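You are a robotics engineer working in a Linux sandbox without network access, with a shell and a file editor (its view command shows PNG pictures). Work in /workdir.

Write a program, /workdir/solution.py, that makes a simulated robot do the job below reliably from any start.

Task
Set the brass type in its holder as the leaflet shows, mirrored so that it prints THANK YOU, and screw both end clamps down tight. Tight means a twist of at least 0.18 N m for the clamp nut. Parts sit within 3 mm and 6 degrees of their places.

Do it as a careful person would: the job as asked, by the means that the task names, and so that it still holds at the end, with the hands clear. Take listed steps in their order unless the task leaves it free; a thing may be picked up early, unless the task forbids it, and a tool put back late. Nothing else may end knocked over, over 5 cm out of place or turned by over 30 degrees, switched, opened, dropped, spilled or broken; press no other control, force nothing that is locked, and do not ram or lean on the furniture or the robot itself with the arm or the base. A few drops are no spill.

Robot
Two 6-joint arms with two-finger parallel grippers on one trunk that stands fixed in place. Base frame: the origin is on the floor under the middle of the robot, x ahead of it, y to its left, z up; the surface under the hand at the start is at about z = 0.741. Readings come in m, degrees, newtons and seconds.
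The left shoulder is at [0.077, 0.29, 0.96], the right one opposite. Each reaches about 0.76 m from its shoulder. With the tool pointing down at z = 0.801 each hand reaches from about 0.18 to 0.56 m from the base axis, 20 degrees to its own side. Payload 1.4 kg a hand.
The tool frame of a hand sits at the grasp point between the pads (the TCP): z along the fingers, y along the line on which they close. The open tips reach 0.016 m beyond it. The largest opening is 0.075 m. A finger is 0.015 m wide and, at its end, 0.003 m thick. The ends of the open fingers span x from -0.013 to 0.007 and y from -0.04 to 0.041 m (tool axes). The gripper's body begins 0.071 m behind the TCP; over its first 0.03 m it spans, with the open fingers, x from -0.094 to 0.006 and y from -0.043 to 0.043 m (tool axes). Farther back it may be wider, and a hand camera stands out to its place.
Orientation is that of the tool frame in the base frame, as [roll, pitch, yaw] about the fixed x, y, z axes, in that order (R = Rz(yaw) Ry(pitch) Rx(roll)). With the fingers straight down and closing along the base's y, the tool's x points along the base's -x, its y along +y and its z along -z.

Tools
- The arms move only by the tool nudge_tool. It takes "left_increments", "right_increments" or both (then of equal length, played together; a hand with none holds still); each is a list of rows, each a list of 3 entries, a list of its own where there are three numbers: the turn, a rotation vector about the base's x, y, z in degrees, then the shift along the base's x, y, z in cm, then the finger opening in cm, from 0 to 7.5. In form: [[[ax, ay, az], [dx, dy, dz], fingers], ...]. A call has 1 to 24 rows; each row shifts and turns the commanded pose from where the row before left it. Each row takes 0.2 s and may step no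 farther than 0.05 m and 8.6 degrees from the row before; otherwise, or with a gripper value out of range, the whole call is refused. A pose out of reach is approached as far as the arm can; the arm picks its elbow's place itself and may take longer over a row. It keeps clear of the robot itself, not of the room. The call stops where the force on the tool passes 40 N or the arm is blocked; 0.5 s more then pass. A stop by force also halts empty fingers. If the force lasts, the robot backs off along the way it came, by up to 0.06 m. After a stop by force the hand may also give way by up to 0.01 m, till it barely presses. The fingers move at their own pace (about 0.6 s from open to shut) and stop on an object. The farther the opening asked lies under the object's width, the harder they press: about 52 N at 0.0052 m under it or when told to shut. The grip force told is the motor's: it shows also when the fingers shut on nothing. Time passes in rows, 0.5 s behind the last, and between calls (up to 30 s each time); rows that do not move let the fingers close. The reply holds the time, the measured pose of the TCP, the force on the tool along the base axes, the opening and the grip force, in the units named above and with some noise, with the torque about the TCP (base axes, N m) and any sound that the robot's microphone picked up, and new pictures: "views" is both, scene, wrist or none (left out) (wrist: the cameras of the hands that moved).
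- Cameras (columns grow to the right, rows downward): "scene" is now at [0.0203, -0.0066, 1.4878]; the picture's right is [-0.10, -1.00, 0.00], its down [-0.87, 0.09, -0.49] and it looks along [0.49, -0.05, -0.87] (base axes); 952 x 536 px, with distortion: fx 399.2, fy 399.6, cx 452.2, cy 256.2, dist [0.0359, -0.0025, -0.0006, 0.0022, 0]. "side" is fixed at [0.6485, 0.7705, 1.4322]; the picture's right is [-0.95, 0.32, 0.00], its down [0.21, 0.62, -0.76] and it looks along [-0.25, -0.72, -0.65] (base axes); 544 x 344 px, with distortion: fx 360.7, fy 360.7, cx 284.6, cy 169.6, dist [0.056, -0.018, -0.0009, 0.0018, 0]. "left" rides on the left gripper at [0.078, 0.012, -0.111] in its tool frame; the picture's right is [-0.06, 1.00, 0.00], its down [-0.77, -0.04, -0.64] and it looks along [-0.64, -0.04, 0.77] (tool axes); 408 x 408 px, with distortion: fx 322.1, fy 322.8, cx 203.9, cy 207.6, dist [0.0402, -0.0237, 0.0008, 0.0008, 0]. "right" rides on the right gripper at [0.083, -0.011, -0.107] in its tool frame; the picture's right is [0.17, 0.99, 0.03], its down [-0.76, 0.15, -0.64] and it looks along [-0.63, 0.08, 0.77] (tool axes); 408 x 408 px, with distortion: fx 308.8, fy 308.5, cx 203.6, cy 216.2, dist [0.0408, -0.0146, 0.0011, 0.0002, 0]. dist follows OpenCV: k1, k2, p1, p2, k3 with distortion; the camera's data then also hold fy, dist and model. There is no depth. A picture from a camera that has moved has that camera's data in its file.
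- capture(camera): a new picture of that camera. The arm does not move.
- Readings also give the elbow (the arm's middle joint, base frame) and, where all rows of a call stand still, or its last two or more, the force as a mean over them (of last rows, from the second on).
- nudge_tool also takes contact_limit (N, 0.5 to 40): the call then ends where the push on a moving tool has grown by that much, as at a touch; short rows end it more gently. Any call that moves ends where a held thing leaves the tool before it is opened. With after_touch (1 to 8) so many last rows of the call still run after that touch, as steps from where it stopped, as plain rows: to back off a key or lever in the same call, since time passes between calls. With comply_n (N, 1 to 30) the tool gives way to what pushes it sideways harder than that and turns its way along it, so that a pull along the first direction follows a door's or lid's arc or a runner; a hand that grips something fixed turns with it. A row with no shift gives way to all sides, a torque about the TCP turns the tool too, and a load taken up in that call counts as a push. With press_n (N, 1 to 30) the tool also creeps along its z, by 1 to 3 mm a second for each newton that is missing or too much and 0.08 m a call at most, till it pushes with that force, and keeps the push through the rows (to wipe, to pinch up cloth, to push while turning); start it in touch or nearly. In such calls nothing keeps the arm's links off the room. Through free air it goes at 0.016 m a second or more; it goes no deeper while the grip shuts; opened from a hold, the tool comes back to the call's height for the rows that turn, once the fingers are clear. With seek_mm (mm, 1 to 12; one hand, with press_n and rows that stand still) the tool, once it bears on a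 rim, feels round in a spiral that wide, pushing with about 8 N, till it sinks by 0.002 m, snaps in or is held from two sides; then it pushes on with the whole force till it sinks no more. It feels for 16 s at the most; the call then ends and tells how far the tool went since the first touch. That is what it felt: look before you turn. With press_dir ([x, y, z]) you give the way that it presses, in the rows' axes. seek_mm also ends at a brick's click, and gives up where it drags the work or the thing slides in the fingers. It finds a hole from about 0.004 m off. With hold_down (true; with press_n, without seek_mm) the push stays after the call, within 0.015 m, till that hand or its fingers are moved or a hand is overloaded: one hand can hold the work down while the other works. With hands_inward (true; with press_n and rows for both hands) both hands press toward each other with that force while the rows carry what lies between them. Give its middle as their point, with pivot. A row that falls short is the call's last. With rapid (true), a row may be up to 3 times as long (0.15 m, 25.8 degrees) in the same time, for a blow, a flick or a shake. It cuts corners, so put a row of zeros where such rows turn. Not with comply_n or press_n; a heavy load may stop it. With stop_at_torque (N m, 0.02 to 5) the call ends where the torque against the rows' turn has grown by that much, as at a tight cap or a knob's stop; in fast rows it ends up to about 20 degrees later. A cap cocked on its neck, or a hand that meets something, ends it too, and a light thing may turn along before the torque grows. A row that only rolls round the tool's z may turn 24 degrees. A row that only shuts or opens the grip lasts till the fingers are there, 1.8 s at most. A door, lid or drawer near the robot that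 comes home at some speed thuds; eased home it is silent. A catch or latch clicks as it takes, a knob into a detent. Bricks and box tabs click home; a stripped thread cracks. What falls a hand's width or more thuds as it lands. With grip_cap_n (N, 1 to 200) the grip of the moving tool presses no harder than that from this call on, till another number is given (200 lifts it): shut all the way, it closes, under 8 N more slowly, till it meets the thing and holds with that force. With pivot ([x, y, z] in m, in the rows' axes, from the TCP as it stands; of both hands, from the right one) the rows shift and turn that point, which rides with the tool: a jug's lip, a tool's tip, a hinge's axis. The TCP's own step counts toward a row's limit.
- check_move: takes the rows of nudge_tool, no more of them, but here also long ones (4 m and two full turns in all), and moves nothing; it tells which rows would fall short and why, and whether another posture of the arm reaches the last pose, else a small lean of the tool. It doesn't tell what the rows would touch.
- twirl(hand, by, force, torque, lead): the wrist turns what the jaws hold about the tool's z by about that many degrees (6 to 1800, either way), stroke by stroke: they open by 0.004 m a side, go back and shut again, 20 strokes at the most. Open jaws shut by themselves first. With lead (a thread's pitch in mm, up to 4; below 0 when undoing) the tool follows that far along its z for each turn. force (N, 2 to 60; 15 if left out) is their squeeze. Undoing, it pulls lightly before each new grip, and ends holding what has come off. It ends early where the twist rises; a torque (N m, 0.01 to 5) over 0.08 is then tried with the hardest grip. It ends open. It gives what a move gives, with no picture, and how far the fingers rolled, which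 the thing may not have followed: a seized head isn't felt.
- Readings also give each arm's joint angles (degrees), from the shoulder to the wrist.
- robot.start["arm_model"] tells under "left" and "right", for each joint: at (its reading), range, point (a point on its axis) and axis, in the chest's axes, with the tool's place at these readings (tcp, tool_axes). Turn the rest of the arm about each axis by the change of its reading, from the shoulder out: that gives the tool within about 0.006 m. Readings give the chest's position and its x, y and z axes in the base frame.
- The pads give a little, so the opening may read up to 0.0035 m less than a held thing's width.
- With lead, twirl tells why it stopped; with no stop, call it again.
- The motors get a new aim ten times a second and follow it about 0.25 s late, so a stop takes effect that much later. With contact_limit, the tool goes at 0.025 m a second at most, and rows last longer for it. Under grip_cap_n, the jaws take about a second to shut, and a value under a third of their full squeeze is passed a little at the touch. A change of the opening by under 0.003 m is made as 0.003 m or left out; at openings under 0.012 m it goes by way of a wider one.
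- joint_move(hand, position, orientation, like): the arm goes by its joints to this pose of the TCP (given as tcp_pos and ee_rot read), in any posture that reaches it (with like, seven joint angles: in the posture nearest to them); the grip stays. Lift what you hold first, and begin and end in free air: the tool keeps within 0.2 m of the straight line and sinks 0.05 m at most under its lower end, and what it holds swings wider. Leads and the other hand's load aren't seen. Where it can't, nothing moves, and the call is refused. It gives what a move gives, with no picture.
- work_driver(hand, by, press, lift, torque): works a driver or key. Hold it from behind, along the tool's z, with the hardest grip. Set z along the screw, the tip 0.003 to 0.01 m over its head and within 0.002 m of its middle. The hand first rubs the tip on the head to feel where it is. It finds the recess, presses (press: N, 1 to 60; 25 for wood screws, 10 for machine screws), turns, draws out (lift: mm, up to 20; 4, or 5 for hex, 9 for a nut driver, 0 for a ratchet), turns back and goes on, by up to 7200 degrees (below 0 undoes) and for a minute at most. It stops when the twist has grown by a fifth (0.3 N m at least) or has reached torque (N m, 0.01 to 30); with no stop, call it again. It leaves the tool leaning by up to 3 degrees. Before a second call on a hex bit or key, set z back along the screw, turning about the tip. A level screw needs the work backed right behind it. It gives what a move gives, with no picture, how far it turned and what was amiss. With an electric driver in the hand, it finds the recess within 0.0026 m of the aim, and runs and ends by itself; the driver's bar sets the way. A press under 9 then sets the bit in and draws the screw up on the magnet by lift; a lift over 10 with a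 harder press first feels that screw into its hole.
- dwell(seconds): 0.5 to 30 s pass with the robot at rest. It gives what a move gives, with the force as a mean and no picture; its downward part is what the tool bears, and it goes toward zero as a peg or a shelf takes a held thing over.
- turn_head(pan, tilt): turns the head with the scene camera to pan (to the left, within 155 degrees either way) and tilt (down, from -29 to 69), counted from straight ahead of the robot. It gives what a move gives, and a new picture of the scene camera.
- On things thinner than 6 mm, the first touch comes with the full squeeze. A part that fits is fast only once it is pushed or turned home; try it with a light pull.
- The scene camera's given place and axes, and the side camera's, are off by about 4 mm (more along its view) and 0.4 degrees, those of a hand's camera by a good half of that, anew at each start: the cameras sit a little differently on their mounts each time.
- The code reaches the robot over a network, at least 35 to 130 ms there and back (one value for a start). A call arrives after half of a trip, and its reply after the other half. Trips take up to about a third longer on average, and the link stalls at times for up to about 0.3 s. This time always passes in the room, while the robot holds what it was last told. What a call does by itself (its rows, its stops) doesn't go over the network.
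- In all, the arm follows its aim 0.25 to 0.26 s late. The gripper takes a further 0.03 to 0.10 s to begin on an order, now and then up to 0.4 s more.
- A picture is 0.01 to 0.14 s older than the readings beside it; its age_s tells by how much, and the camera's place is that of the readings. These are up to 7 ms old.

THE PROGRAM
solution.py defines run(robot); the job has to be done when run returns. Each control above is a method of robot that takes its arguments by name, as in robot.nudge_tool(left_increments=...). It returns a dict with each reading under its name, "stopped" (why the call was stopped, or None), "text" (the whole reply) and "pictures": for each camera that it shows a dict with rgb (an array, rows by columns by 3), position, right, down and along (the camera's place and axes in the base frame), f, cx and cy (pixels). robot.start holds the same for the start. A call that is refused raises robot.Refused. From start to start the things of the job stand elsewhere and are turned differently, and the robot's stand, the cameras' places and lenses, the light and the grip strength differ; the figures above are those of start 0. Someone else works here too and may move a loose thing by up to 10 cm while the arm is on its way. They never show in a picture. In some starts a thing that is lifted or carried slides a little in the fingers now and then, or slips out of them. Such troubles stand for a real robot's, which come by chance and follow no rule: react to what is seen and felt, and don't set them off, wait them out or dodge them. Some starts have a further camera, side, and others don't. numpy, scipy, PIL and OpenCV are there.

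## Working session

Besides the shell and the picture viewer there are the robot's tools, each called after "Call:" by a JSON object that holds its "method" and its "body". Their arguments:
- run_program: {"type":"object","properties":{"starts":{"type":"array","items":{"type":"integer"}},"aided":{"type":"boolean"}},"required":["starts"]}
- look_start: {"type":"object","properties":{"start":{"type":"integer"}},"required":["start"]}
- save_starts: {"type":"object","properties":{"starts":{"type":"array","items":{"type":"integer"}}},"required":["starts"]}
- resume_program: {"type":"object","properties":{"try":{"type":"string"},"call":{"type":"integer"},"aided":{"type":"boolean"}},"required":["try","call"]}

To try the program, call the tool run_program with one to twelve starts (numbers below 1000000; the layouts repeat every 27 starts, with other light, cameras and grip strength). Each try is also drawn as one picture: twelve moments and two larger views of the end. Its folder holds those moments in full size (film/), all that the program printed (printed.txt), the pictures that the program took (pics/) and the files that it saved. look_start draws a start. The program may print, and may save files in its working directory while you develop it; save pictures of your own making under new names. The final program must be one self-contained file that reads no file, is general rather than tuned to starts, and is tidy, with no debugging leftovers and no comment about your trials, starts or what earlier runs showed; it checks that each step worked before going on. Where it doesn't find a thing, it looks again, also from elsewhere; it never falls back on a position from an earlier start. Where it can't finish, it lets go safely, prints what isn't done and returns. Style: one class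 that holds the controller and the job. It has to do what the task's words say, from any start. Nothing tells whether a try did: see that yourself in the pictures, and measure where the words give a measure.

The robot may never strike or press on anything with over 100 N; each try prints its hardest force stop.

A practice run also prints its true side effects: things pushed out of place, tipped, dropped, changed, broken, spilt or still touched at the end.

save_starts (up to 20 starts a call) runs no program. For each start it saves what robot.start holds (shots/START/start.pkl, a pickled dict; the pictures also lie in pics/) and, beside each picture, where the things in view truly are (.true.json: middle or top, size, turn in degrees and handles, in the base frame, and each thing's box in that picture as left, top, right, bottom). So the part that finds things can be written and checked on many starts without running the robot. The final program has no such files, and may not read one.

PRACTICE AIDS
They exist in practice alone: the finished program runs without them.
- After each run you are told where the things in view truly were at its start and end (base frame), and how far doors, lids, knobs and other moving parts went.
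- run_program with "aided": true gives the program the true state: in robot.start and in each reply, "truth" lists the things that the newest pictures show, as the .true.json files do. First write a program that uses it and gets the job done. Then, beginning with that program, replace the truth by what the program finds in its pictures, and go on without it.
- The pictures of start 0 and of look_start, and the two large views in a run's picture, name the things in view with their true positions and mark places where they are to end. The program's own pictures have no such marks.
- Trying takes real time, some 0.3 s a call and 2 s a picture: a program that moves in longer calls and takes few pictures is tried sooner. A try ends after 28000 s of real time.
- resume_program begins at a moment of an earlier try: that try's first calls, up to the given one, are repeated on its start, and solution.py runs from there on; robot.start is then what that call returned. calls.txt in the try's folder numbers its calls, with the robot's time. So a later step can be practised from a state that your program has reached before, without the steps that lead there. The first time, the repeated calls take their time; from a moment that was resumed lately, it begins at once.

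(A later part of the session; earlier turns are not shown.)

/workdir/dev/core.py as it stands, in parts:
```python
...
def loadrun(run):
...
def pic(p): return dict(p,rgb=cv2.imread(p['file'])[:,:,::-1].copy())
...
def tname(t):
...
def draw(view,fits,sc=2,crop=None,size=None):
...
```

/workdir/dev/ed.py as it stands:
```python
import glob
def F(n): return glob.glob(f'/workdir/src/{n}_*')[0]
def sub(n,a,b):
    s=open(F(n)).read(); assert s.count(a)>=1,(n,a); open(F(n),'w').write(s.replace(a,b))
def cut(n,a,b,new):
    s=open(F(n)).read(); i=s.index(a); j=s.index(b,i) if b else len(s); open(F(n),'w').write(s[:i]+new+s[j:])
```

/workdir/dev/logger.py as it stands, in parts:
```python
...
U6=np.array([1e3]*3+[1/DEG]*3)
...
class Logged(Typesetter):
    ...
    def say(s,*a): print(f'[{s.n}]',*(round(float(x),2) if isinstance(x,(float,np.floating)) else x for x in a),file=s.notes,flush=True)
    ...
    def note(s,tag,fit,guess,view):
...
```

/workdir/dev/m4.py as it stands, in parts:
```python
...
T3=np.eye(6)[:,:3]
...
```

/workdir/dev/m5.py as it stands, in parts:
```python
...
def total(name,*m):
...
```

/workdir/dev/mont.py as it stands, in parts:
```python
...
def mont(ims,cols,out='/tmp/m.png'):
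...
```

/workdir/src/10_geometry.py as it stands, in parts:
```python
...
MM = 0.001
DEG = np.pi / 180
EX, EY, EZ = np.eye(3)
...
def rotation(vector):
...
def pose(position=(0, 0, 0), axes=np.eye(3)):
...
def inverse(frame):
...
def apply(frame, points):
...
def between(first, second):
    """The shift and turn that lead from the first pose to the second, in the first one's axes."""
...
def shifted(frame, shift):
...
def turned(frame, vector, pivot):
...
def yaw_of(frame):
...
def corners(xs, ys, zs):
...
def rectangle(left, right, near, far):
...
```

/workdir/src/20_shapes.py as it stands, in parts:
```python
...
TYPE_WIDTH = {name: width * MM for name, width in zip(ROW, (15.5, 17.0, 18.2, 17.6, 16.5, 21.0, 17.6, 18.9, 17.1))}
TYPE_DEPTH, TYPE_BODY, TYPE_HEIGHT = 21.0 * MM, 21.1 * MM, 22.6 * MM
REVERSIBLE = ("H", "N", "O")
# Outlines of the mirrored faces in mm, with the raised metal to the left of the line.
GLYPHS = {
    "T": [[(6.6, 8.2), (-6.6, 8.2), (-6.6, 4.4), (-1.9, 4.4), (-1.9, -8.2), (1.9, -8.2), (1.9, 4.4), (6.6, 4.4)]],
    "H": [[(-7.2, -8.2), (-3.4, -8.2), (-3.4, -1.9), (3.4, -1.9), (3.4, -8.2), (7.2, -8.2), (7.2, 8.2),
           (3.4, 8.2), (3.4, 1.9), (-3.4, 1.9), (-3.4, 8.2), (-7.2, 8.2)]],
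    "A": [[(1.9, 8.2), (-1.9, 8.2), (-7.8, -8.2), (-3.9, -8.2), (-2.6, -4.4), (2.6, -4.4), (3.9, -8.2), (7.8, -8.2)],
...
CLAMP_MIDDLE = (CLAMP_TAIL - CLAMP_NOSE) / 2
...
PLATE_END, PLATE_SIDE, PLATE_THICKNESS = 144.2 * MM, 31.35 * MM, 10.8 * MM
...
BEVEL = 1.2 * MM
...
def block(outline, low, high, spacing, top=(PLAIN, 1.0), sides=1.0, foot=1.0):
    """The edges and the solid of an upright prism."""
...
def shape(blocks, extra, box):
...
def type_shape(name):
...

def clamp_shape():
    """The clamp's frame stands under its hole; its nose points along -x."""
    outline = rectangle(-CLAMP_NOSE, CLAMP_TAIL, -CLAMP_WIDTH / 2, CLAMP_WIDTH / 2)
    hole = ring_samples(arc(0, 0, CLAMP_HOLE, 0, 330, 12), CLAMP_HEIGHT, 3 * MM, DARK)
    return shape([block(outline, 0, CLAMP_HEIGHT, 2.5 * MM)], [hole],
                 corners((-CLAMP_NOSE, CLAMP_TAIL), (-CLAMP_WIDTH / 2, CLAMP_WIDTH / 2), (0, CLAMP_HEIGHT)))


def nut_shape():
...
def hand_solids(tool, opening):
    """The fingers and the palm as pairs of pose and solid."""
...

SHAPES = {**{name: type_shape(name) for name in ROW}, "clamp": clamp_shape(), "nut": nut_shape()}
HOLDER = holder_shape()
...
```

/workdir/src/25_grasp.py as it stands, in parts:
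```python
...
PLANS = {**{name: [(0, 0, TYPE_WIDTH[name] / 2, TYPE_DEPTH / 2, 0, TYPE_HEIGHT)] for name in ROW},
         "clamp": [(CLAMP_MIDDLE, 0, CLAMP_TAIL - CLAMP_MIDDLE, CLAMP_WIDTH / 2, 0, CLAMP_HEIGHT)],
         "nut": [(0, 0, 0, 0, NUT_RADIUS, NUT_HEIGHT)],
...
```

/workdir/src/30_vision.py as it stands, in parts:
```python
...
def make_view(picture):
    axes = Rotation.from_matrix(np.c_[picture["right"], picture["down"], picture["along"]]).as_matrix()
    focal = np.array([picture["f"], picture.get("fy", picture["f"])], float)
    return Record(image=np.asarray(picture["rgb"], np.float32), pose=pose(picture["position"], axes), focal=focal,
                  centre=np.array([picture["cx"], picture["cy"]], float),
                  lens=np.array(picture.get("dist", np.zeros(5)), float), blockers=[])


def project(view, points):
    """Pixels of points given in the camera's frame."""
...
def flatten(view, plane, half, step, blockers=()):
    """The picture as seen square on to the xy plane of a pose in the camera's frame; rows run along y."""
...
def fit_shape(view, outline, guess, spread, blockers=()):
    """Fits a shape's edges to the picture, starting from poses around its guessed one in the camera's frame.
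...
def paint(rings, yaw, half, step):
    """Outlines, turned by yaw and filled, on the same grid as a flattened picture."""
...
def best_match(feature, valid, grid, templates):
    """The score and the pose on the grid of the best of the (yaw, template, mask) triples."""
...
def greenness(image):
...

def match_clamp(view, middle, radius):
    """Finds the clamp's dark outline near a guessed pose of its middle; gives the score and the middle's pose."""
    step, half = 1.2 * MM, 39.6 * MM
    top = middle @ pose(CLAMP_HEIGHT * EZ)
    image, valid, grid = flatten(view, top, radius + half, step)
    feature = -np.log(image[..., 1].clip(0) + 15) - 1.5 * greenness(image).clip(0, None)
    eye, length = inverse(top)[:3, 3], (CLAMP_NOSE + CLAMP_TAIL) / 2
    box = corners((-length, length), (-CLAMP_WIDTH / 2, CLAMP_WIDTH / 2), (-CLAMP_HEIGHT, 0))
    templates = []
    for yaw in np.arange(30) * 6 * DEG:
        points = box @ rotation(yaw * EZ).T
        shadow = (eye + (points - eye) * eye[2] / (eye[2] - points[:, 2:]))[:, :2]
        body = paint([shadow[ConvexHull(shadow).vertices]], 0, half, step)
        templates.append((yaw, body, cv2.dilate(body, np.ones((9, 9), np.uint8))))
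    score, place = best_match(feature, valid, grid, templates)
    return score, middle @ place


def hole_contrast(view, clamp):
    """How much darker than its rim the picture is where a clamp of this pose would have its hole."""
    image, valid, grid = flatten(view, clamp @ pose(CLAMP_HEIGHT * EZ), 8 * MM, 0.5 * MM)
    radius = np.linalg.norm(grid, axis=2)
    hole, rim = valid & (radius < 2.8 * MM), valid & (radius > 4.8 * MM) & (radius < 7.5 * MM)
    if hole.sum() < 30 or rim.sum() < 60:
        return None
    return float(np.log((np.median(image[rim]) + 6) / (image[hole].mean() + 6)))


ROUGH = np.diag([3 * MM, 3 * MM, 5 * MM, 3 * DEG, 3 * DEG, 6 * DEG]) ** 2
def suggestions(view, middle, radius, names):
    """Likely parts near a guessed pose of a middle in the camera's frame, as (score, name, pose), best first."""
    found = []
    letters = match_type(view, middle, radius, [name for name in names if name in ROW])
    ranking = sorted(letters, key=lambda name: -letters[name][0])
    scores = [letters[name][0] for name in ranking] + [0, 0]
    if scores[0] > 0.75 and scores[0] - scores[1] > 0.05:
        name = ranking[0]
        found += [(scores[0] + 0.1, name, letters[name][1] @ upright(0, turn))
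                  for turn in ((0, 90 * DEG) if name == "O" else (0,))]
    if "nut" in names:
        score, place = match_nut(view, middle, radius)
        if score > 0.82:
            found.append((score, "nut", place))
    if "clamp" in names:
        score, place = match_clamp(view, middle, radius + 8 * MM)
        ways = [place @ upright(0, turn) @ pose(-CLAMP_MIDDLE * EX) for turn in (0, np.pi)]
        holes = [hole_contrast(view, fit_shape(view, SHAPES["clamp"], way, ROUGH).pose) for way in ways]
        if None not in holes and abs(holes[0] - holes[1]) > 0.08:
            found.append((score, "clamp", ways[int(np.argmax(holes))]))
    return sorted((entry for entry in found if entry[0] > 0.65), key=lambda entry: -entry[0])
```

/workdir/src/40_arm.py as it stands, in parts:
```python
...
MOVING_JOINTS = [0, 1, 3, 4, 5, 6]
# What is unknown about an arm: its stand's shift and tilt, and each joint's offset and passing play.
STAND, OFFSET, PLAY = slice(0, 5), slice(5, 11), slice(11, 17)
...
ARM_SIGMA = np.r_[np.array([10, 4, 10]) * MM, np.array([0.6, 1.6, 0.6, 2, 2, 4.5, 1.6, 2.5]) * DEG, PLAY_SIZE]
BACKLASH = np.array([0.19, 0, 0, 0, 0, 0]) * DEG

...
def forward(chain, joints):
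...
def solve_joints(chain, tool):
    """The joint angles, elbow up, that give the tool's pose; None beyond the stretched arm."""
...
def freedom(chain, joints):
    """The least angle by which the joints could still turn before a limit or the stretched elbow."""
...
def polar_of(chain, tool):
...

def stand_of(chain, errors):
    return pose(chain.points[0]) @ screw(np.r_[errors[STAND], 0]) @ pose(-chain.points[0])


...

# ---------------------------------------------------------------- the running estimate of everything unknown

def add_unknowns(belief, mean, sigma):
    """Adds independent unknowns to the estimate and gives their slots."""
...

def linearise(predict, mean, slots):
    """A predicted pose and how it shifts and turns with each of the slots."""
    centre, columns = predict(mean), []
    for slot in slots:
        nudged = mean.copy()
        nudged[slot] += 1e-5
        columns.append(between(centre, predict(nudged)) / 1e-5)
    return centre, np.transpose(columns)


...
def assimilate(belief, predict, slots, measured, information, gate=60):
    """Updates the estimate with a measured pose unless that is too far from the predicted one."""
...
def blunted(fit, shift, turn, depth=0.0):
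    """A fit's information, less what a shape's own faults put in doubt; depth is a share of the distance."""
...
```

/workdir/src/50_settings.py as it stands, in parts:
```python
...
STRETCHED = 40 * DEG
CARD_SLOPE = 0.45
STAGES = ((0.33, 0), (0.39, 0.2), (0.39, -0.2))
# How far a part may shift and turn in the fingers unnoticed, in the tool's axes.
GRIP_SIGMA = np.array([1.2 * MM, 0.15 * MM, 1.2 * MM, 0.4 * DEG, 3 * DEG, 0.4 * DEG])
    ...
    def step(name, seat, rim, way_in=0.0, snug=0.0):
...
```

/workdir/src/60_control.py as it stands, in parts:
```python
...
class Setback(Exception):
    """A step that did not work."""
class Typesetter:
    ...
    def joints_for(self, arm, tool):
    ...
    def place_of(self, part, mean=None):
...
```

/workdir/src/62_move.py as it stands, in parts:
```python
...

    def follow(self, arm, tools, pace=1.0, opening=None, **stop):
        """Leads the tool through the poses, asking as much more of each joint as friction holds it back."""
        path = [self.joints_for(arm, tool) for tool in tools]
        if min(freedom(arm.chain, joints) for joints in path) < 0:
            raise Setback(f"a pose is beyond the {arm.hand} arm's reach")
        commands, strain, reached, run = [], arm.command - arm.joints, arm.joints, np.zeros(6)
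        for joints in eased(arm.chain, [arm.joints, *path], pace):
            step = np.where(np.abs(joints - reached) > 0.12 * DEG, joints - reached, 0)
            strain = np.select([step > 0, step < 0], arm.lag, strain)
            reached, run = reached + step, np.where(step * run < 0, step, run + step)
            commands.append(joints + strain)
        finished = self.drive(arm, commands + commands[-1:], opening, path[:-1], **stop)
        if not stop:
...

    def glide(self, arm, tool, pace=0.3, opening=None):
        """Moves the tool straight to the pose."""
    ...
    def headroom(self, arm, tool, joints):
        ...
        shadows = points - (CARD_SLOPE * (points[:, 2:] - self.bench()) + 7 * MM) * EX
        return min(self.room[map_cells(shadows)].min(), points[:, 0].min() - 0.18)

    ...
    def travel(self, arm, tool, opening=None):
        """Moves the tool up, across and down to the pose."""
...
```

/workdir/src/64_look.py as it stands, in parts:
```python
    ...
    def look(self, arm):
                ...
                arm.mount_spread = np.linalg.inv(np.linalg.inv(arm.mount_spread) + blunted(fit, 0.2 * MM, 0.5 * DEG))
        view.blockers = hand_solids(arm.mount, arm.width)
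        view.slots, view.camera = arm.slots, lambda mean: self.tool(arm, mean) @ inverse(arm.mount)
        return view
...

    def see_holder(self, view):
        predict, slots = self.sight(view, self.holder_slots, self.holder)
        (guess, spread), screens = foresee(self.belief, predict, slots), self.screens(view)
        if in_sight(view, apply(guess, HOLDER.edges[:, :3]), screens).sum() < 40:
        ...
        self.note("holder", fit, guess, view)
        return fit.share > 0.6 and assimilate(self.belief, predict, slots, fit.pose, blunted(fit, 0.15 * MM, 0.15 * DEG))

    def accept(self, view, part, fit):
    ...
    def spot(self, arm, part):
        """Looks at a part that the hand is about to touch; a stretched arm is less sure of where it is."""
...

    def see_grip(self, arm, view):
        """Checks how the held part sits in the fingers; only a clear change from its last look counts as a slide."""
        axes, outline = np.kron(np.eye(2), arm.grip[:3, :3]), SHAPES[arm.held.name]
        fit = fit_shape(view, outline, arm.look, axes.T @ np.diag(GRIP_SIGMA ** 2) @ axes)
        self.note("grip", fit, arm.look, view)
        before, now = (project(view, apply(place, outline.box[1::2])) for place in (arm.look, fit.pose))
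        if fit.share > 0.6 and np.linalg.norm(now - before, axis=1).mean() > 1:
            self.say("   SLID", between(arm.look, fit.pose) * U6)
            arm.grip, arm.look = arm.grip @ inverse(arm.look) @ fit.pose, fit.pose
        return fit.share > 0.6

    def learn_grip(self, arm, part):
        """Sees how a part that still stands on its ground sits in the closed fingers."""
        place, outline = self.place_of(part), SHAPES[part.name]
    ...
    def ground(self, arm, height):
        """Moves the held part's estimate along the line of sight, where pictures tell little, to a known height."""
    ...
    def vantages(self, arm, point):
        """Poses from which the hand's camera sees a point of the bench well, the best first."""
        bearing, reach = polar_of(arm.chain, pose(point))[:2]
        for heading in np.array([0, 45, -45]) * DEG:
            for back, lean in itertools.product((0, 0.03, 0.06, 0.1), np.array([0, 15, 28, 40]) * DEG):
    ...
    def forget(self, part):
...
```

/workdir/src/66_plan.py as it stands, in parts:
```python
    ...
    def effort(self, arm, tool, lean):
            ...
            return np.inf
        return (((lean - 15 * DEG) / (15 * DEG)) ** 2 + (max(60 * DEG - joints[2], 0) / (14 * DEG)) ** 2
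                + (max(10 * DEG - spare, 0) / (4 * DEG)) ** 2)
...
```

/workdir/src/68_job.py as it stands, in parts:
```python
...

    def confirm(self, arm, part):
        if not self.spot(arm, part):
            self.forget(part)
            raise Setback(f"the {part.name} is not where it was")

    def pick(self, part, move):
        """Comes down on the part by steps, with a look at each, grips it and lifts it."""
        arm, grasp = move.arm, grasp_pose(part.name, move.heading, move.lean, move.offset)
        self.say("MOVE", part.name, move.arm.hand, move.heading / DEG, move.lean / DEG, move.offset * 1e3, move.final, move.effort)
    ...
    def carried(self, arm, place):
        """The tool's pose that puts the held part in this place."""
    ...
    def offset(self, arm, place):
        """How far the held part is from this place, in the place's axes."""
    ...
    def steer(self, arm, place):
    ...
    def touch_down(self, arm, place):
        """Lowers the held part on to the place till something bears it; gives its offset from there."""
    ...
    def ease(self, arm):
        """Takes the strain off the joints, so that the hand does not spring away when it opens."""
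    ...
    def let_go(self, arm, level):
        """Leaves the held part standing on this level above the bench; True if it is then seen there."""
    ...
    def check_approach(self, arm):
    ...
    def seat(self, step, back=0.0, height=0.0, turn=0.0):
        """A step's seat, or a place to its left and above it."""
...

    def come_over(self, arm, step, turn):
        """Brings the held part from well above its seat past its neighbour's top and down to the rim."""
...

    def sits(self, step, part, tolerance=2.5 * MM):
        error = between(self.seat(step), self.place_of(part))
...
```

View /tmp/m.png

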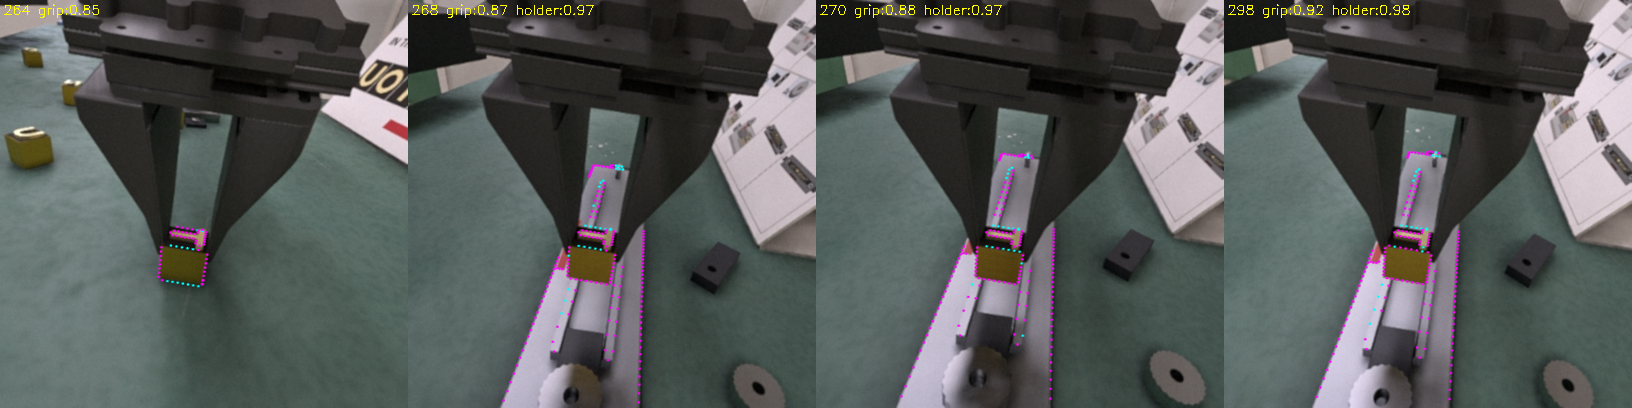

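```bash
cd /workdir/dev; cat slips.py; python3 slips.py 2>&1 | tail -12; n=$(grep -n "MOVE O" ../runs/037_start53/notes.txt | head -1 | cut -d: -f1); tail -n +$n ../runs/037_start53/notes.txt | grep -v "lower\|fit holder\|fit odd" | head -40 | cut -c1-150
```

```text
from core import *
import re
np.set_printoptions(precision=3)
for r in sorted(sum((glob.glob(f'/workdir/runs/{a}*') for a in sys.argv[1:]),[])):
    L={e['n']:e for e in pickle.load(open(r+'/log.pkl','rb'))}; name=None; moves=0
    for l in open(r+'/notes.txt'):
        m=re.match(r'\[(\d+)\] MOVE (\w+) (\w+)',l)
        if m: name,h=m[2],m[3]; moves+=1
        m=re.match(r'\[(\d+)\] STOPPED.*left the tool',l)
        if m:
            n=int(m[1]); print(r.split('/')[-1],n,name,'move',moves,l[13:35])
            for k in (n-1,n,n+1): print('    ',L[k]['tool'][h][:3,3],L[k]['r'].get(h+'_width'),[(t['centre'],t['yaw'],t['tilt']) for t in L[k]['r'].get('truth',[]) if tname(t)==name])
    print(r.split('/')[-1],'moves',moves,'slid',[re.sub(r'\s+',' ',l.split('SLID')[1]) for l in open(r+'/notes.txt') if 'SLID' in l])
[892] MOVE O left 0.0 15.0 -4.0 True 1.48
[898]     fit track O 0.96 102 [ 2.4  2.2 -1.3  0.3 -0.2  0.4]
[900]     fit track O 0.92 102 [ 0.8  0.3 -1.   0.3  0.8  0.2]
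[906]   grasp error [ 0.3  0.4 -0.5  0.1 -0.2  0.1]
[907]   width 20.0 21.0
[908]     fit grip 0.94 72 [ 2.4 -0.  -1.3  0.1  0.6 -0. ]
[908]   moved by closing [ 0.9  1.6  0.   0.4 -0.  -0.1]
[910] STOPPED stopped in row 6 (left hand): the held thing left the tool; the commanded pose is now the measured one
[910] SETBACK stopped in row 6 (left hand): the held thing left the tool; the commanded pose is now the measured one
[910] CHECKPOINT advance O
[918]    recognise [538.  88.] []
[920]    recognise [538.  88.] []
[922]    recognise [538.  88.] [('heart', 0.87, 0.35)]
[931]    recognise [ 720. -484.] []
[933]    recognise [ 720. -484.] []
[935]    recognise [ 720. -484.] []
[937]    recognise [ 764. -516.] []
[942] SETBACK the O was not found
[942] CHECKPOINT advance O
[945]    recognise [538.  88.] []
[947]    recognise [538.  88.] []
[949]    recognise [538.  88.] []
[957]    recognise [ 720. -484.] []
[959]    recognise [ 720. -484.] []
[961]    recognise [ 720. -484.] []
[963]    recognise [ 764. -516.] []
[968]    recognise [498. 530.] []
[970]    recognise [498. 530.] []
[972]    recognise [498. 530.] []
[976] SETBACK the O was not found
[976] CHECKPOINT advance O
[979]    recognise [538.  88.] []
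[981]    recognise [538.  88.] []
[983]    recognise [538.  88.] [('heart', 0.85, 0.4)]
[991]    recognise [ 720. -484.] []
[993]    recognise [ 720. -484.] []
[995]    recognise [ 720. -484.] []
[997]    recognise [ 764. -516.] []
[1002] SETBACK the O was not found
[1002] CHECKPOINT advance O
```

```bash
cd /workdir/dev; python3 slips.py 032 034 037 2>&1 | cut -c1-220; cat mont.py; python3 show.py 037_start53 3 1.3 908 918 920 922 plain
```

```text
032_start28 moves 20 slid [' [-0.2 0.1 -1. 0. 0.1 -0.1] ', ' [-0.1 -0. 0.4 0.1 2. -0.3] ']
032_start30 68 clamp move 1 stopped in row 6 (righ
     [ 0.399 -0.238  0.753] None [([0.538, 0.206, 0.741], -167.0, 0), ([0.402, -0.234, 0.741], 18.0, 0)]
     [ 0.399 -0.238  0.792] 0.0 [([0.538, 0.206, 0.741], -167.0, 0), ([0.4, -0.232, 0.741], 22.0, 0)]
     [ 0.399 -0.238  0.793] 0.0 [([0.538, 0.206, 0.741], -167.0, 0), ([0.4, -0.232, 0.741], 22.0, 0)]
032_start30 672 heart move 13  stopped in row 6 (lef
     [0.284 0.279 0.764] None [([0.286, 0.28, 0.747], -46.0, 0)]
     [0.285 0.279 0.794] 0.0 [([0.279, 0.289, 0.747], -15.0, 0)]
     [0.285 0.279 0.794] 0.0 [([0.279, 0.289, 0.747], -15.0, 0)]
032_start30 moves 21 slid []
032_start31 moves 19 slid [' [-0. -0.8 0.5 -3.4 -0. -0.1] ']
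032_start32 moves 17 slid [' [ 0.2 0.1 -0.5 -0.2 -3.8 0. ] ', ' [-0.6 -0. 0.1 -0. 2.2 0.4] ', ' [ 0.6 -0. 0.9 0.1 1.1 -0.4] ']
032_start33 moves 15 slid []
032_start38 moves 19 slid [' [-0. -0. 0.1 0. 1.1 -0. ] ']
034_start29 moves 16 slid [' [-0.4 -0. 0.2 0.1 1.8 0.2] ', ' [ 0.2 -0. -0.2 0. -1.8 -0.3] ', ' [-0.1 -0. 0.4 0. 2.1 0.1] ', ' [ 0.2 -0.1 0.6 0.2 1.4 0.1] ', ' [ 0.2 0. -0.5 -0. -2.3 -0.2] ', ' [ 0.1 0. -0.2 -0.1 -1.5 -0.
034_start35 moves 2 slid []
034_start36 moves 17 slid [' [-0.1 0. 1.4 -0.2 -1.6 -0. ] ', ' [-0.4 0.2 -0.1 -2.4 -4.6 0. ] ']
034_start37 moves 18 slid [' [-0.3 -0. 0.3 0.1 2.1 0.2] ']
034_start40 109 clamp move 2  stopped in row 7 (rig
     [0.321 0.102 0.749] None [([0.593, -0.104, 0.737], 25.0, 0), ([0.332, 0.095, 0.737], 133.0, 0)]
     [0.321 0.101 0.797] 0.0 [([0.593, -0.104, 0.737], 25.0, 0), ([0.326, 0.096, 0.737], 130.0, 0)]
     [0.321 0.101 0.797] 0.0 [([0.593, -0.104, 0.737], 25.0, 0), ([0.326, 0.096, 0.737], 130.0, 0)]
034_start40 195 nut move 4  stopped in row 5 (rig
     [ 0.348 -0.022  0.749] None [([0.52, -0.293, 0.738], -168.0, 0), ([0.349, -0.019, 0.738], 48.0, 1)]
     [ 0.35  -0.021  0.786] 0.0 [([0.52, -0.293, 0.738], -168.0, 0), ([0.343, -0.022, 0.738], 45.0, 0)]
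     [ 0.35  -0.021  0.786] 0.0 [([0.52, -0.293, 0.738], -168.0, 0), ([0.343, -0.022, 0.738], 45.0, 0)]
034_start40 moves 17 slid [' [-0.2 -0. -1.2 -0. 0.9 0. ] ', ' [ 0.5 0. -0.3 0.1 -3.6 0.2] ']
034_start41 moves 16 slid [' [-0.5 0.2 1.1 -0.1 4.8 0.2] ', ' [ 1.3 -0.1 -0.4 -0.2 -5.1 -0. ] ', ' [-1.1 -0. 0.4 0.1 3.9 0. ] ', ' [ 1.2 -0. -0.4 -0.2 3.3 -0.2] ']
034_start42 moves 13 slid [' [-0.2 0. -0.6 -0.1 -2.9 0.1] ', ' [-0.7 0. -0.8 -0. 2.6 -0. ] ', ' [-0.4 0. 0. 0. 1.8 0.2] ']
034_start43 moves 16 slid [' [-0.6 0. 0. 0. 2.1 0.2] ', ' [ 0.4 -0.1 1.1 0.1 2. -0. ] ']
034_start44 moves 19 slid [' [-0. -0. -0.6 -0.1 -3.1 -0. ] ', ' [ 0. -0. 0.7 -0. 2.6 0.1] ', ' [ 0.2 0. -0.7 0.1 -3.6 0.3] ', ' [ 0.3 -0. 1.1 -0. 2.1 -0. ] ']
034_start45 moves 19 slid [' [ 0.7 -0. -2.1 0.1 -3.2 0.1] ', ' [-0.1 0. 0.5 -0. 2.1 -0.1] ', ' [ 0.2 0. -0.1 -0.1 -2.8 -0. ] ']
034_start46 moves 18 slid []
034_start48 moves 16 slid [' [-0. 0.8 0.6 3.5 0. 0. ] ', ' [-0.3 -0. 0.2 -0. 1.9 0.1] ']
037_start115 moves 16 slid [' [ 0. 0.1 -0.3 -5.5 0.5 -0. ] ', ' [-1. 0.1 -3.5 -0.1 1.2 -0. ] ', ' [-2.4 0. 1.4 -0. -3.7 -0.5] ']
037_start147 moves 29 slid [' [ 0.1 -0.1 0.2 0.1 1.6 0.1] ', ' [ 0.8 -0.1 -0.1 -0.2 0.9 0.3] ', ' [ 0.1 -0.1 0.2 0.1 2.1 0.2] ', ' [-1.1 0. -0.6 -0. 2.7 -0.1] ']
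037_start47 moves 11 slid [' [-1.7 -0.1 0.3 -0.1 4.7 -0.1] ', ' [ 0.5 0. -0.5 -0. 0.3 0. ] ', ' [-0.3 0.1 -0.9 -0. -0.3 -0.2] ']
037_start49 moves 15 slid [' [-0. -0. 0.6 0.1 2.6 -0. ] ', ' [ 0.1 0. -0.6 -0. -1.7 -0.1] ']
037_start50 moves 15 slid []
037_start51 moves 15 slid [' [-2.3 0. 1.3 0. -4.4 -0.2] ', ' [ 0.2 -0. 0.2 -0. 2.1 0.1] ']
037_start52 moves 16 slid [' [ 0. 0. 0.3 3.2 3.1 -0. ] ', ' [-0.5 0.1 0.2 -0.2 1.9 0.2] ', ' [ 0.8 0. -0.1 -0. -1.1 -0.3] ', ' [-0. 0. 0.5 -1.5 -5.5 0. ] ']
037_start53 910 O move 13  stopped in row 6 (lef
     [0.525 0.129 0.813] 0.02 [([0.531, 0.131, 0.795], -132.0, 1)]
     [0.514 0.118 0.821] 0.0 [([0.541, 0.084, 0.741], 172.0, 90)]
     [0.514 0.118 0.821] 0.0 [([0.541, 0.084, 0.741], 172.0, 90)]
037_start53 moves 13 slid []
037_start54 moves 18 slid [' [ 0.7 -0.4 -0.4 2. 3.2 -0. ] ']
037_start55 moves 12 slid [' [-1.9 0. -1. 0.1 4.7 0.1] ', ' [-1.1 0. -1.5 -0.1 0.3 0.1] ', ' [-0.3 0. -1.2 0.1 2.9 0. ] ']
037_start68 moves 11 slid [' [-1.8 -0. 0.2 -0.1 3.6 -0.1] ', ' [-0.3 -0. -1.2 0. -2.7 -0.1] ']
037_start89 moves 17 slid [' [-0. -1.1 1.3 0.2 0. 0. ] ', ' [-0.4 0. 0.1 -0.1 1.9 0.2] ', ' [ 0.1 0. 0.6 -0. 1.6 -0.2] ', ' [-0. -0. -0.6 0. -1.5 0.2] ']
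import sys,cv2,numpy as np
def mont(ims,cols,out='/tmp/m.png'):
    h=max(i.shape[0] for i in ims); w=max(i.shape[1] for i in ims)
    ims=[np.pad(i,((0,h-i.shape[0]),(0,w-i.shape[1]),(0,0))) for i in ims]
    while len(ims)%cols: ims.append(np.zeros_like(ims[0]))
    cv2.imwrite(out,np.vstack([np.hstack(ims[i:i+cols]) for i in range(0,len(ims),cols)]))
if __name__=='__main__':
    cols=int(sys.argv[1]); sc=float(sys.argv[2]); ims=[]
    for f in sys.argv[3:]:
        i=cv2.imread(f)
        if f.endswith('left.png') or f.endswith('right.png'): i=i[::-1,::-1].copy()
        i=cv2.resize(i,None,fx=sc,fy=sc,interpolation=cv2.INTER_CUBIC if sc>1 else cv2.INTER_AREA)
        cv2.putText(i,f.split('/')[-1][:-4],(3,14),0,0.5,(255,0,255),1)
        ims.append(i)
    mont(ims,cols)
```

View /tmp/m.png

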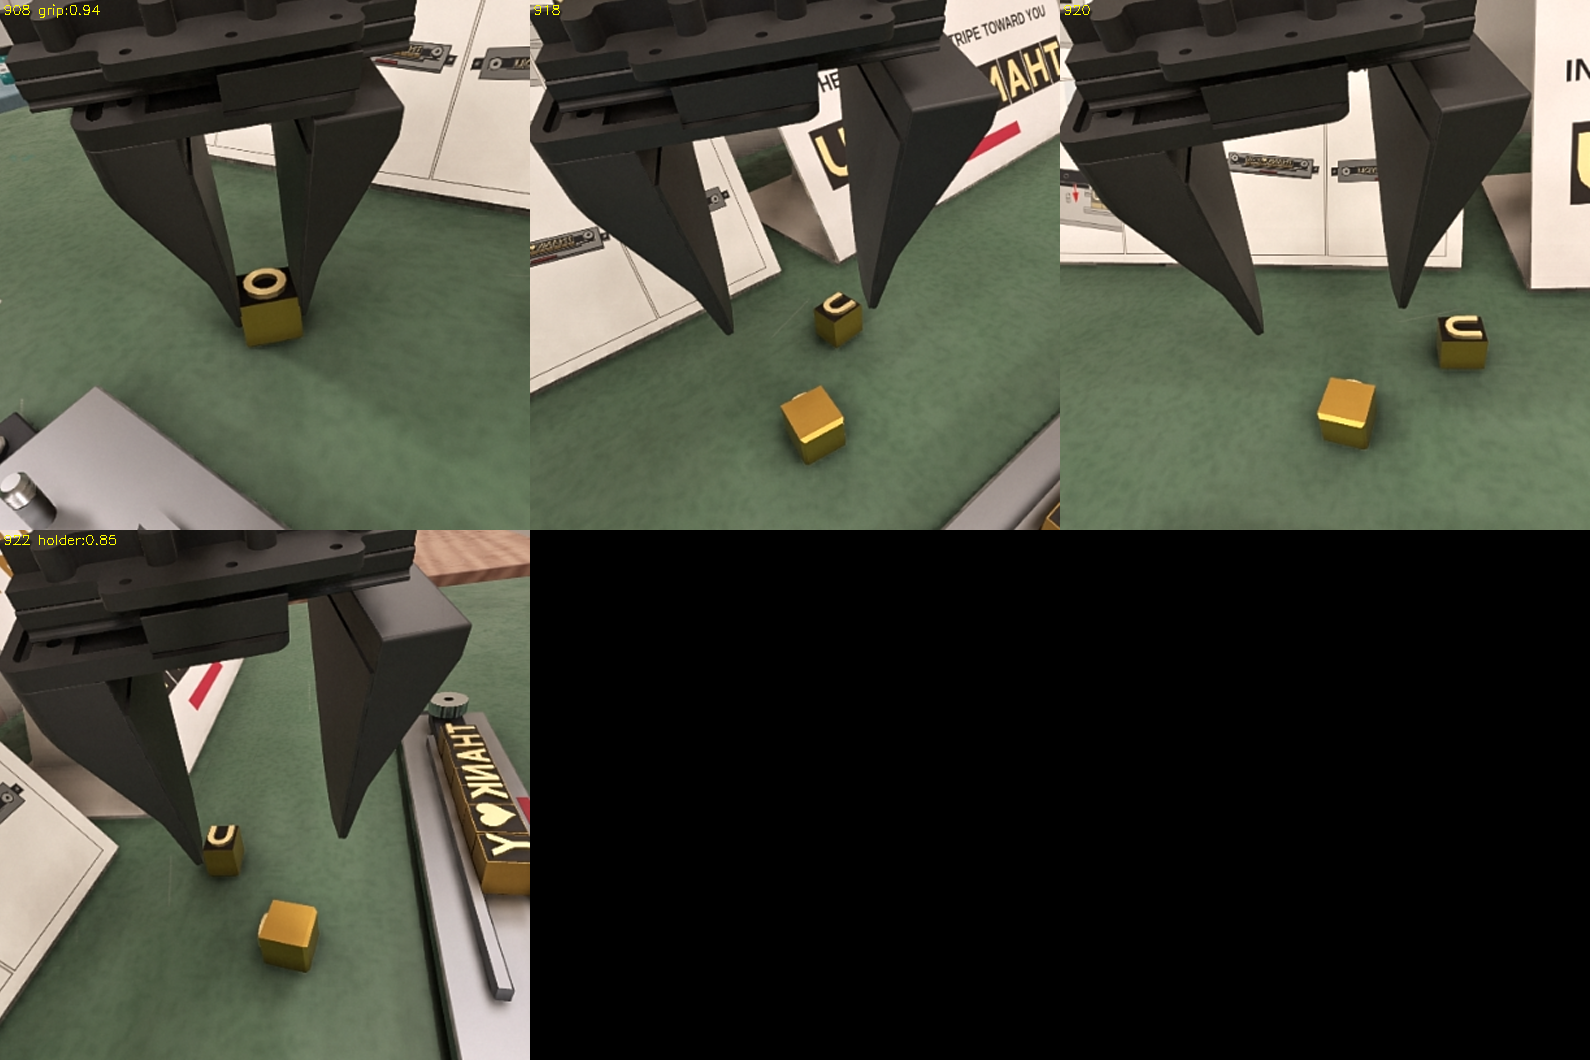

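```bash
cd /workdir/dev; cat > m7.py <<'E'
from m5 import *
for e0,p,L,sg in ((32,4,16,5),(32,4,20,5),(32,4,16,8),(36,5,22,5),(36,4,22,5),(30,3,16,8)):
    f=lambda d:1/(1+(d['q'][2]/DEG/e0)**p)
    total(f'{e0} {p} {L} {sg}',lambda d,ch,a:-f(d)*T3@a[:3]*np.linalg.norm(a[:3])/(L*MM),lambda d,a:f(d)*T3*sg*MM)
E
python3 m7.py
```

```text
32 4 16 5 10519 [360, 223, 100, 292]
32 4 20 5 10535 [361, 224, 101, 295]
32 4 16 8 10415 [353, 221, 97, 278]
36 5 22 5 10463 [346, 223, 98, 292]
36 4 22 5 10445 [355, 222, 98, 275]
30 3 16 8 10428 [372, 221, 98, 267]
```

```bash
cd /workdir/dev; cp -r ../src /tmp/src_037; python3 - <<'E'
from ed import *
# ---- arm model
cut(40,"# What is unknown about an arm","BACKLASH =",'''# What is unknown about an arm: its stand's shift and tilt, each joint's offset and passing play,
# and a further shift that comes as the elbow straightens.
SHIFT, TILT, OFFSET, PLAY, STRETCH = slice(0, 3), slice(3, 5), slice(5, 11), slice(11, 17), slice(17, 20)
PLAY_SIZE = np.array([0.12, 0.08, 0.08, 0.14, 0.16, 0.12]) * DEG
ARM_SIGMA = np.r_[np.array([10, 4, 10]) * MM, np.array([0.6, 1.6, 0.6, 2, 2, 4.5, 1.6, 2.5]) * DEG, PLAY_SIZE,
                  np.full(3, 6 * MM)]
''')
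cut(40,"def stand_of(","\n\n# ---------------------------------------------------------------- the running",'''def stand_of(chain, errors, elbow):
    """How the arm's stand seems displaced at this reading of the elbow; a big shift fades as the arm stretches."""
    fading = errors[STRETCH] - errors[SHIFT] * np.linalg.norm(errors[SHIFT]) / (20 * MM)
    shift = errors[SHIFT] + fading / (1 + (elbow / (35 * DEG)) ** 4)
    return shifted(turned(np.eye(4), [*errors[TILT], 0], chain.points[0]), shift)


def true_pose(chain, errors, joints):
    """Where the tool truly is at these joint readings."""
    return stand_of(chain, errors, joints[2]) @ forward(chain, joints + errors[OFFSET] + errors[PLAY])


def readings_for(chain, errors, tool):
    """The joint readings at which the tool truly has this pose, or None."""
    stand = stand_of(chain, errors, 60 * DEG)
    for _ in range(6):
        joints = solve_joints(chain, inverse(stand) @ tool)
        if joints is None:
            return None
        joints = joints - errors[OFFSET] - errors[PLAY]
        change = stand_of(chain, errors, joints[2]) - stand
        if np.abs(change).max() < 0.2 * MM:
            break
        stand += 0.8 * change
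    return joints
''')
sub(40,'''def linearise(''','''def doubt_unknowns(belief, slots, sigma):
    belief.spread[slots, slots] += np.square(sigma)


def linearise(''')
sub(64,'''        return fit.share > 0.6 and assimilate(self.belief, predict, slots, fit.pose, blunted(fit, 0.15 * MM, 0.15 * DEG))
''','''        sighting = (predict, slots, fit.pose, blunted(fit, 0.15 * MM, 0.15 * DEG))
        if fit.share > 0.6 and assimilate(self.belief, *sighting):
            return True
        if fit.share < 0.8 or view.arm is None:
            return False
        doubt_unknowns(self.belief, view.slots[PLAY], 4 * PLAY_SIZE)
        doubt_unknowns(self.belief, view.slots[STRETCH], ARM_SIGMA[STRETCH])
        return assimilate(self.belief, *sighting)
''')
sub(64,'''    def see_holder(self, view):
''','''    def see_holder(self, view):
        """Ties the camera to the holder; if that shows clearly where it was not expected, the arm has given way."""
''')
sub(64,"        view.blockers = hand_solids(arm.mount, arm.width)\n","        view.arm, view.blockers = arm, hand_solids(arm.mount, arm.width)\n")
sub(30,"float), blockers=[])","float), arm=None, blockers=[])")
# ---- reach
sub(62,'''    def follow(self, arm, tools''','''    def reach(self, arm, tool):
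        """The joint readings for the pose, or for one that leans out as little farther as the arm needs."""
        across = rotation(polar_of(arm.chain, tool)[0] * EZ) @ EY
        for lean in np.arange(16) * DEG:
            joints = self.joints_for(arm, turned(tool, -lean * across, tool[:3, 3]))
            if freedom(arm.chain, joints) >= 0:
                return joints
        raise Setback(f"a pose is beyond the {arm.hand} arm's reach")

    def follow(self, arm, tools''')
sub(62,'''        path = [self.joints_for(arm, tool) for tool in tools]
        if min(freedom(arm.chain, joints) for joints in path) < 0:
            raise Setback(f"a pose is beyond the {arm.hand} arm's reach")
        commands,''','''        path = [self.reach(arm, tool) for tool in tools]
        commands,''')
sub(62,"points[:, 0].min() - 0.18)","points[:, 0].min() - STAND_FRONT)")
sub(50,"CARD_SLOPE = 0.45\n","CARD_SLOPE, STAND_FRONT = 0.45, 0.172\n")
sub(66,"(max(60 * DEG - joints[2], 0) / (14 * DEG)) ** 2","(max(62 * DEG - joints[2], 0) / (11 * DEG)) ** 2")
sub(64,"        bearing, reach = polar_of(arm.chain, pose(point))[:2]\n        for heading","        bearing, reach = polar_of(arm.chain, pose((max(point[0], STAND_FRONT + 0.1), point[1], 0)))[:2]\n        for heading")
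# ---- a part that is turned otherwise than planned
sub(68,'''    def confirm(self, arm, part):
        if not self.spot(arm, part):
            self.forget(part)
            raise Setback(f"the {part.name} is not where it was")
''','''    def confirm(self, arm, part):
        planned = self.place_of(part)
        if not self.spot(arm, part):
            self.forget(part)
            raise Setback(f"the {part.name} is not where it was")
        if abs(between(planned, self.place_of(part))[5]) > 9 * DEG:
            raise Setback(f"the {part.name} is turned otherwise than it seemed")
''')
# ---- slides
cut(64,"    def see_grip(","    def learn_grip(",'''    def see_grip(self, arm, view):
        """Checks how the held part sits; it has slid if it is clearly neither as last seen nor as reckoned."""
        axes, outline = np.kron(np.eye(2), arm.grip[:3, :3]), SHAPES[arm.held.name]
        fit = fit_shape(view, outline, arm.look, axes.T @ np.diag(GRIP_SIGMA ** 2) @ axes)
        self.note("grip", fit, arm.look, view)
        now, *before = (project(view, apply(place, outline.box[1::2]))
                        for place in (fit.pose, arm.look, arm.mount @ arm.grip))
        if fit.share > 0.6 and np.linalg.norm(now - before, axis=2).mean(1).min() > 1:
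            self.say("   SLID", between(arm.look, fit.pose) * U6, between(arm.mount @ arm.grip, fit.pose) * U6)
            slides = (inverse(place) @ fit.pose for place in (arm.look, arm.mount @ arm.grip))
            arm.grip, arm.look = arm.grip @ max(slides, key=np.trace), fit.pose

''')
# ---- insertion
cut(68,"    def come_over(","    def sits(",'''    def come_over(self, arm, step, turn, back=0.0):
        """Brings the held part from well above its seat past its neighbour's top and down to the rim."""
        for height in (46 * MM, 30 * MM):
            tool = self.carried(arm, self.seat(step, step.way_in + back, height - step.seat[2, 3], turn))
            self.travel(arm, tool) if height > 40 * MM else self.glide(arm, tool, 0.15)
            self.check_approach(arm)
        self.say("  over", self.offset(arm, self.seat(step, turn=turn)) * U6)
        for height in (25 * MM, 19.5 * MM) if step.way_in else ():
            self.steer(arm, self.seat(step, step.way_in + back, height, turn))
        self.steer(arm, self.seat(step, step.way_in / 4 + back, step.rim + 1.5 * MM, turn))

    def insert(self, step, move):
        """Sets the held type or clamp down in its seat, and tries anew if it lands on a rim or beside its place.

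        A type that has landed on something comes down farther from its neighbour the next time.
        """
        arm, part, inside, grounded, misses = move.arm, move.arm.held, False, False, 0
        for attempt in range(10):
            back = 0.0 if inside or step.name == "clamp" else np.clip(misses - 1, 0, 3) * MM
            if inside:
                hop = [self.seat(step, -step.snug, height, move.turn) for height in (7 * MM, 5 * MM)]
                self.follow(arm, [self.carried(arm, place) for place in hop], 0.1)
            else:
                self.come_over(arm, step, move.turn, back)
            inside = self.touch_down(arm, self.seat(step, back - step.snug, 0, move.turn))[2] < 3 * MM
            if not inside:
                misses += 1
                continue
            self.ease(arm)
            self.check_approach(arm)
            self.say("  eased", self.offset(arm, self.seat(step)) * U6)
            if not grounded or self.offset(arm, self.seat(step))[2] < 0:
                self.ground(arm, self.seat(step)[2, 3])
                grounded = True
            self.say("  grounded", self.offset(arm, self.seat(step)) * U6)
            if abs(self.offset(arm, self.seat(step, -step.snug))[0]) < (1.2 + 0.15 * attempt) * MM:
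                if self.let_go(arm, PLATE_THICKNESS + BEVEL) and self.sits(step, part):
                    step.part = part
                return
        raise Setback(f"the {step.name} did not go into its seat")

''')
sub(68,'''        for height in (46 * MM, 30 * MM):
            tool = self.carried(arm, self.seat(step, step.way_in + back, height - step.seat[2, 3], turn))
            self.travel(arm, tool) if height > 40 * MM else self.glide(arm, tool, 0.15)
            self.check_approach(arm)
''','''        above, near = (self.seat(step, step.way_in + back, height - step.seat[2, 3], turn)
                       for height in (46 * MM, 30 * MM))
        self.travel(arm, self.carried(arm, above))
        self.check_approach(arm)
        self.glide(arm, self.carried(arm, near), 0.15)
        self.check_approach(arm)
''')
E
grep -n "STAND\b\|stand_of" ../src/*.py *.py | grep -v "^m_\|^t_" ; python3 build.py; cat x_gather.py; grep -h "SETBACK" ../runs/03[2467]*/notes.txt | sed 's/^\[[0-9]*\] //' | cut -c1-70 | sort | uniq -c | sort -rn
```

```text
../src/40_arm.py:104:def stand_of(chain, errors, elbow):
../src/40_arm.py:113:    return stand_of(chain, errors, joints[2]) @ forward(chain, joints + errors[OFFSET] + errors[PLAY])
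../src/40_arm.py:118:    stand = stand_of(chain, errors, 60 * DEG)
../src/40_arm.py:124:        change = stand_of(chain, errors, joints[2]) - stand
class G(Logged):
    def work(s):
        s.persist(s.prepare); print(s.persist(s.gather)); s.checkpoint('end')
JOB=G
     22 SETBACK a pose is beyond the left arm's reach
     21 SETBACK a pose is beyond the right arm's reach
     19 SETBACK the O was not found
      9 SETBACK the H did not go into its seat
      8 SETBACK no grasp was found for the nut
      8 SETBACK no grasp was found for the T
      4 SETBACK the nut was not gripped
      4 SETBACK the clamp is not where it was
      2 SETBACK the O is not where it was
      2 SETBACK stopped in row 6 (left hand): the held thing left the tool; th
      1 SETBACK the clamp was not gripped
      1 SETBACK the T is not where it was
      1 SETBACK the T did not go into its seat
      1 SETBACK the O did not go into its seat
      1 SETBACK the A is not where it was
      1 SETBACK stopped in row 7 (right hand): the held thing left the tool; t
      1 SETBACK stopped in row 6 (right hand): the held thing left the tool; t
      1 SETBACK stopped in row 5 (right hand): the held thing left the tool; t
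```

```bash
cd /workdir/dev; python3 - <<'E'
from ed import *
sub(20,'''REVERSIBLE = ("H", "N", "O")
''','''REVERSIBLE = ("H", "N", "O")
# A type that has toppled is a plain block, which is narrow along its axis 0, 1 or 2.
TOPPLED = {f"{name} (toppled, {axis})": Record(letter=name, axis=axis,
                                               size=np.where(np.arange(3) == axis, TYPE_WIDTH[name], TYPE_DEPTH))
           for name in ROW for axis in range(3)}
''')
sub(20,'''def clamp_shape():''','''def toppled_shape(size):
    x, y, z = size / [2, 2, 1]
    return shape([block(rectangle(-x, x, -y, y), 0, z, 2.5 * MM, foot=0.7)], [], corners((-x, x), (-y, y), (0, z)))


def clamp_shape():''')
sub(20,'''SHAPES = {**{name: type_shape(name) for name in ROW}, "clamp": clamp_shape(), "nut": nut_shape()}''','''SHAPES = {"clamp": clamp_shape(), "nut": nut_shape(), **{name: type_shape(name) for name in ROW},
          **{name: toppled_shape(lie.size) for name, lie in TOPPLED.items()}}''')
sub(25,'''         "clamp": [(CLAMP_MIDDLE''','''         **{name: [(0, 0, *lie.size[:2] / 2, 0, lie.size[2])] for name, lie in TOPPLED.items()},
         "clamp": [(CLAMP_MIDDLE''')
cut(30,"def match_clamp(","def hole_contrast",'''def darkness(image):
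    return -np.log(image[..., 1].clip(0) + 15) - 1.5 * greenness(image).clip(0)


def brassiness(image):
    return np.log((image[..., 0] + 8).clip(1) / (image[..., 2] + 8).clip(1)).clip(None, 0.8)


def match_block(view, middle, radius, name, feature_of):
    """Finds a block's outline near a guessed pose of its foot's middle; gives the score and that middle's pose."""
    x, y, height = np.ptp(SHAPES[name].box, axis=0) / [2, 2, 1]
    step, half, top = 1.2 * MM, x + 14.4 * MM, middle @ pose(height * EZ)
    image, valid, grid = flatten(view, top, radius + half, step)
    eye, templates = inverse(top)[:3, 3], []
    for yaw in np.arange(30) * 6 * DEG:
        points = corners((-x, x), (-y, y), (-height, 0)) @ rotation(yaw * EZ).T
        shadow = (eye + (points - eye) * eye[2] / (eye[2] - points[:, 2:]))[:, :2]
        body = paint([shadow[ConvexHull(shadow).vertices]], 0, half, step)
        templates.append((yaw, body, cv2.dilate(body, np.ones((9, 9), np.uint8))))
    score, place = best_match(feature_of(image), valid, grid, templates)
    return score, middle @ place


''')
sub(30,'''match_clamp(view, middle, radius + 8 * MM)''','''match_block(view, middle, radius + 8 * MM, "clamp", darkness)''')
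sub(30,'''    return sorted((entry for entry in found if entry[0] > 0.65), key=lambda entry: -entry[0])
''','''    for name in TOPPLED.keys() & names:
        score, place = match_block(view, middle, radius, name, brassiness)
        if score > 0.8:
            found.append((score, name, place))
    return [entry for entry in found if entry[0] > 0.65]
''')
sub(30,", as (score, name, pose), best first.",", as (score, name, pose).")
E
cat > t_top.py <<'E'
from core import *
L={e['n']:e for e in loadrun('037_start53')}; ims=[]
def test(n,xy,letter):
    e=L[n]; (h,p),=e['r']['pictures'].items(); v=make_view(pic(p))
    m=[x['mount'][h] for x in L.values() if 'mount' in x][-1]; cam=e['tool'][h]@inverse(m); v.blockers=hand_solids(m,.05)
    mid=inverse(cam)@pose([*xy,.741]); out=[]
    for a in range(3):
        name=f'{letter} (toppled, {a})'; s,pl=match_block(v,mid,.016,name,brassiness); f=fit_shape(v,SHAPES[name],pl,ROUGH); P=cam@f.pose
        print(n,name,round(s,2),round(f.share,2),(P[:3,3]*1e3).round(1),round(yaw_of(P)/DEG))
        ims.append(draw(v,[f],3,np.r_[project(v,f.pose[:3,3]),45],220))
for n in (918,920,922): test(n,(.538,.088),'O')
for n in (931,937): test(n,(.72,-.484) if n<937 else (.764,-.516),'O')
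U=[t for t in L[918]['r']['truth'] if tname(t)=='U'][0]['centre'][:2]
test(918,U,'U')
mont(ims,6)
E
python3 t_top.py
```

```text
918 O (toppled, 0) 0.94 0.95 [538.   87.5 733.3] 175
918 O (toppled, 1) 0.94 0.95 [538.   87.5 733.3] 85
918 O (toppled, 2) 0.94 0.83 [537.9  87.5 734.7] 84
920 O (toppled, 0) 0.93 0.87 [537.6  87.3 734.2] -4
920 O (toppled, 1) 0.93 0.87 [537.6  87.3 734.2] 86
920 O (toppled, 2) 0.94 0.8 [537.6  87.4 735.4] -4
922 O (toppled, 0) 0.95 0.87 [536.   90.1 740.7] 87
922 O (toppled, 1) 0.95 0.88 [536.   90.2 740.8] 177
922 O (toppled, 2) 0.94 0.92 [537.   86.5 735.5] -3
931 O (toppled, 0) 0.49 0.45 [ 728.5 -500.   738.5] 83
931 O (toppled, 1) 0.49 0.45 [ 728.8 -499.1  740.9] 167
931 O (toppled, 2) 0.47 0.58 [ 727.4 -490.   738.1] 77
937 O (toppled, 0) 0.48 0.68 [ 748.3 -517.   739. ] 75
937 O (toppled, 1) 0.48 0.68 [ 748.3 -517.   739. ] -15
937 O (toppled, 2) 0.5 0.52 [ 748.2 -518.9  738.4] -11
918 U (toppled, 0) 0.85 0.59 [581.4  42.2 739.9] 101
918 U (toppled, 1) 0.85 0.83 [583.9  40.3 736.5] 99
918 U (toppled, 2) 0.85 0.86 [581.7  43.6 743.7] 9
```

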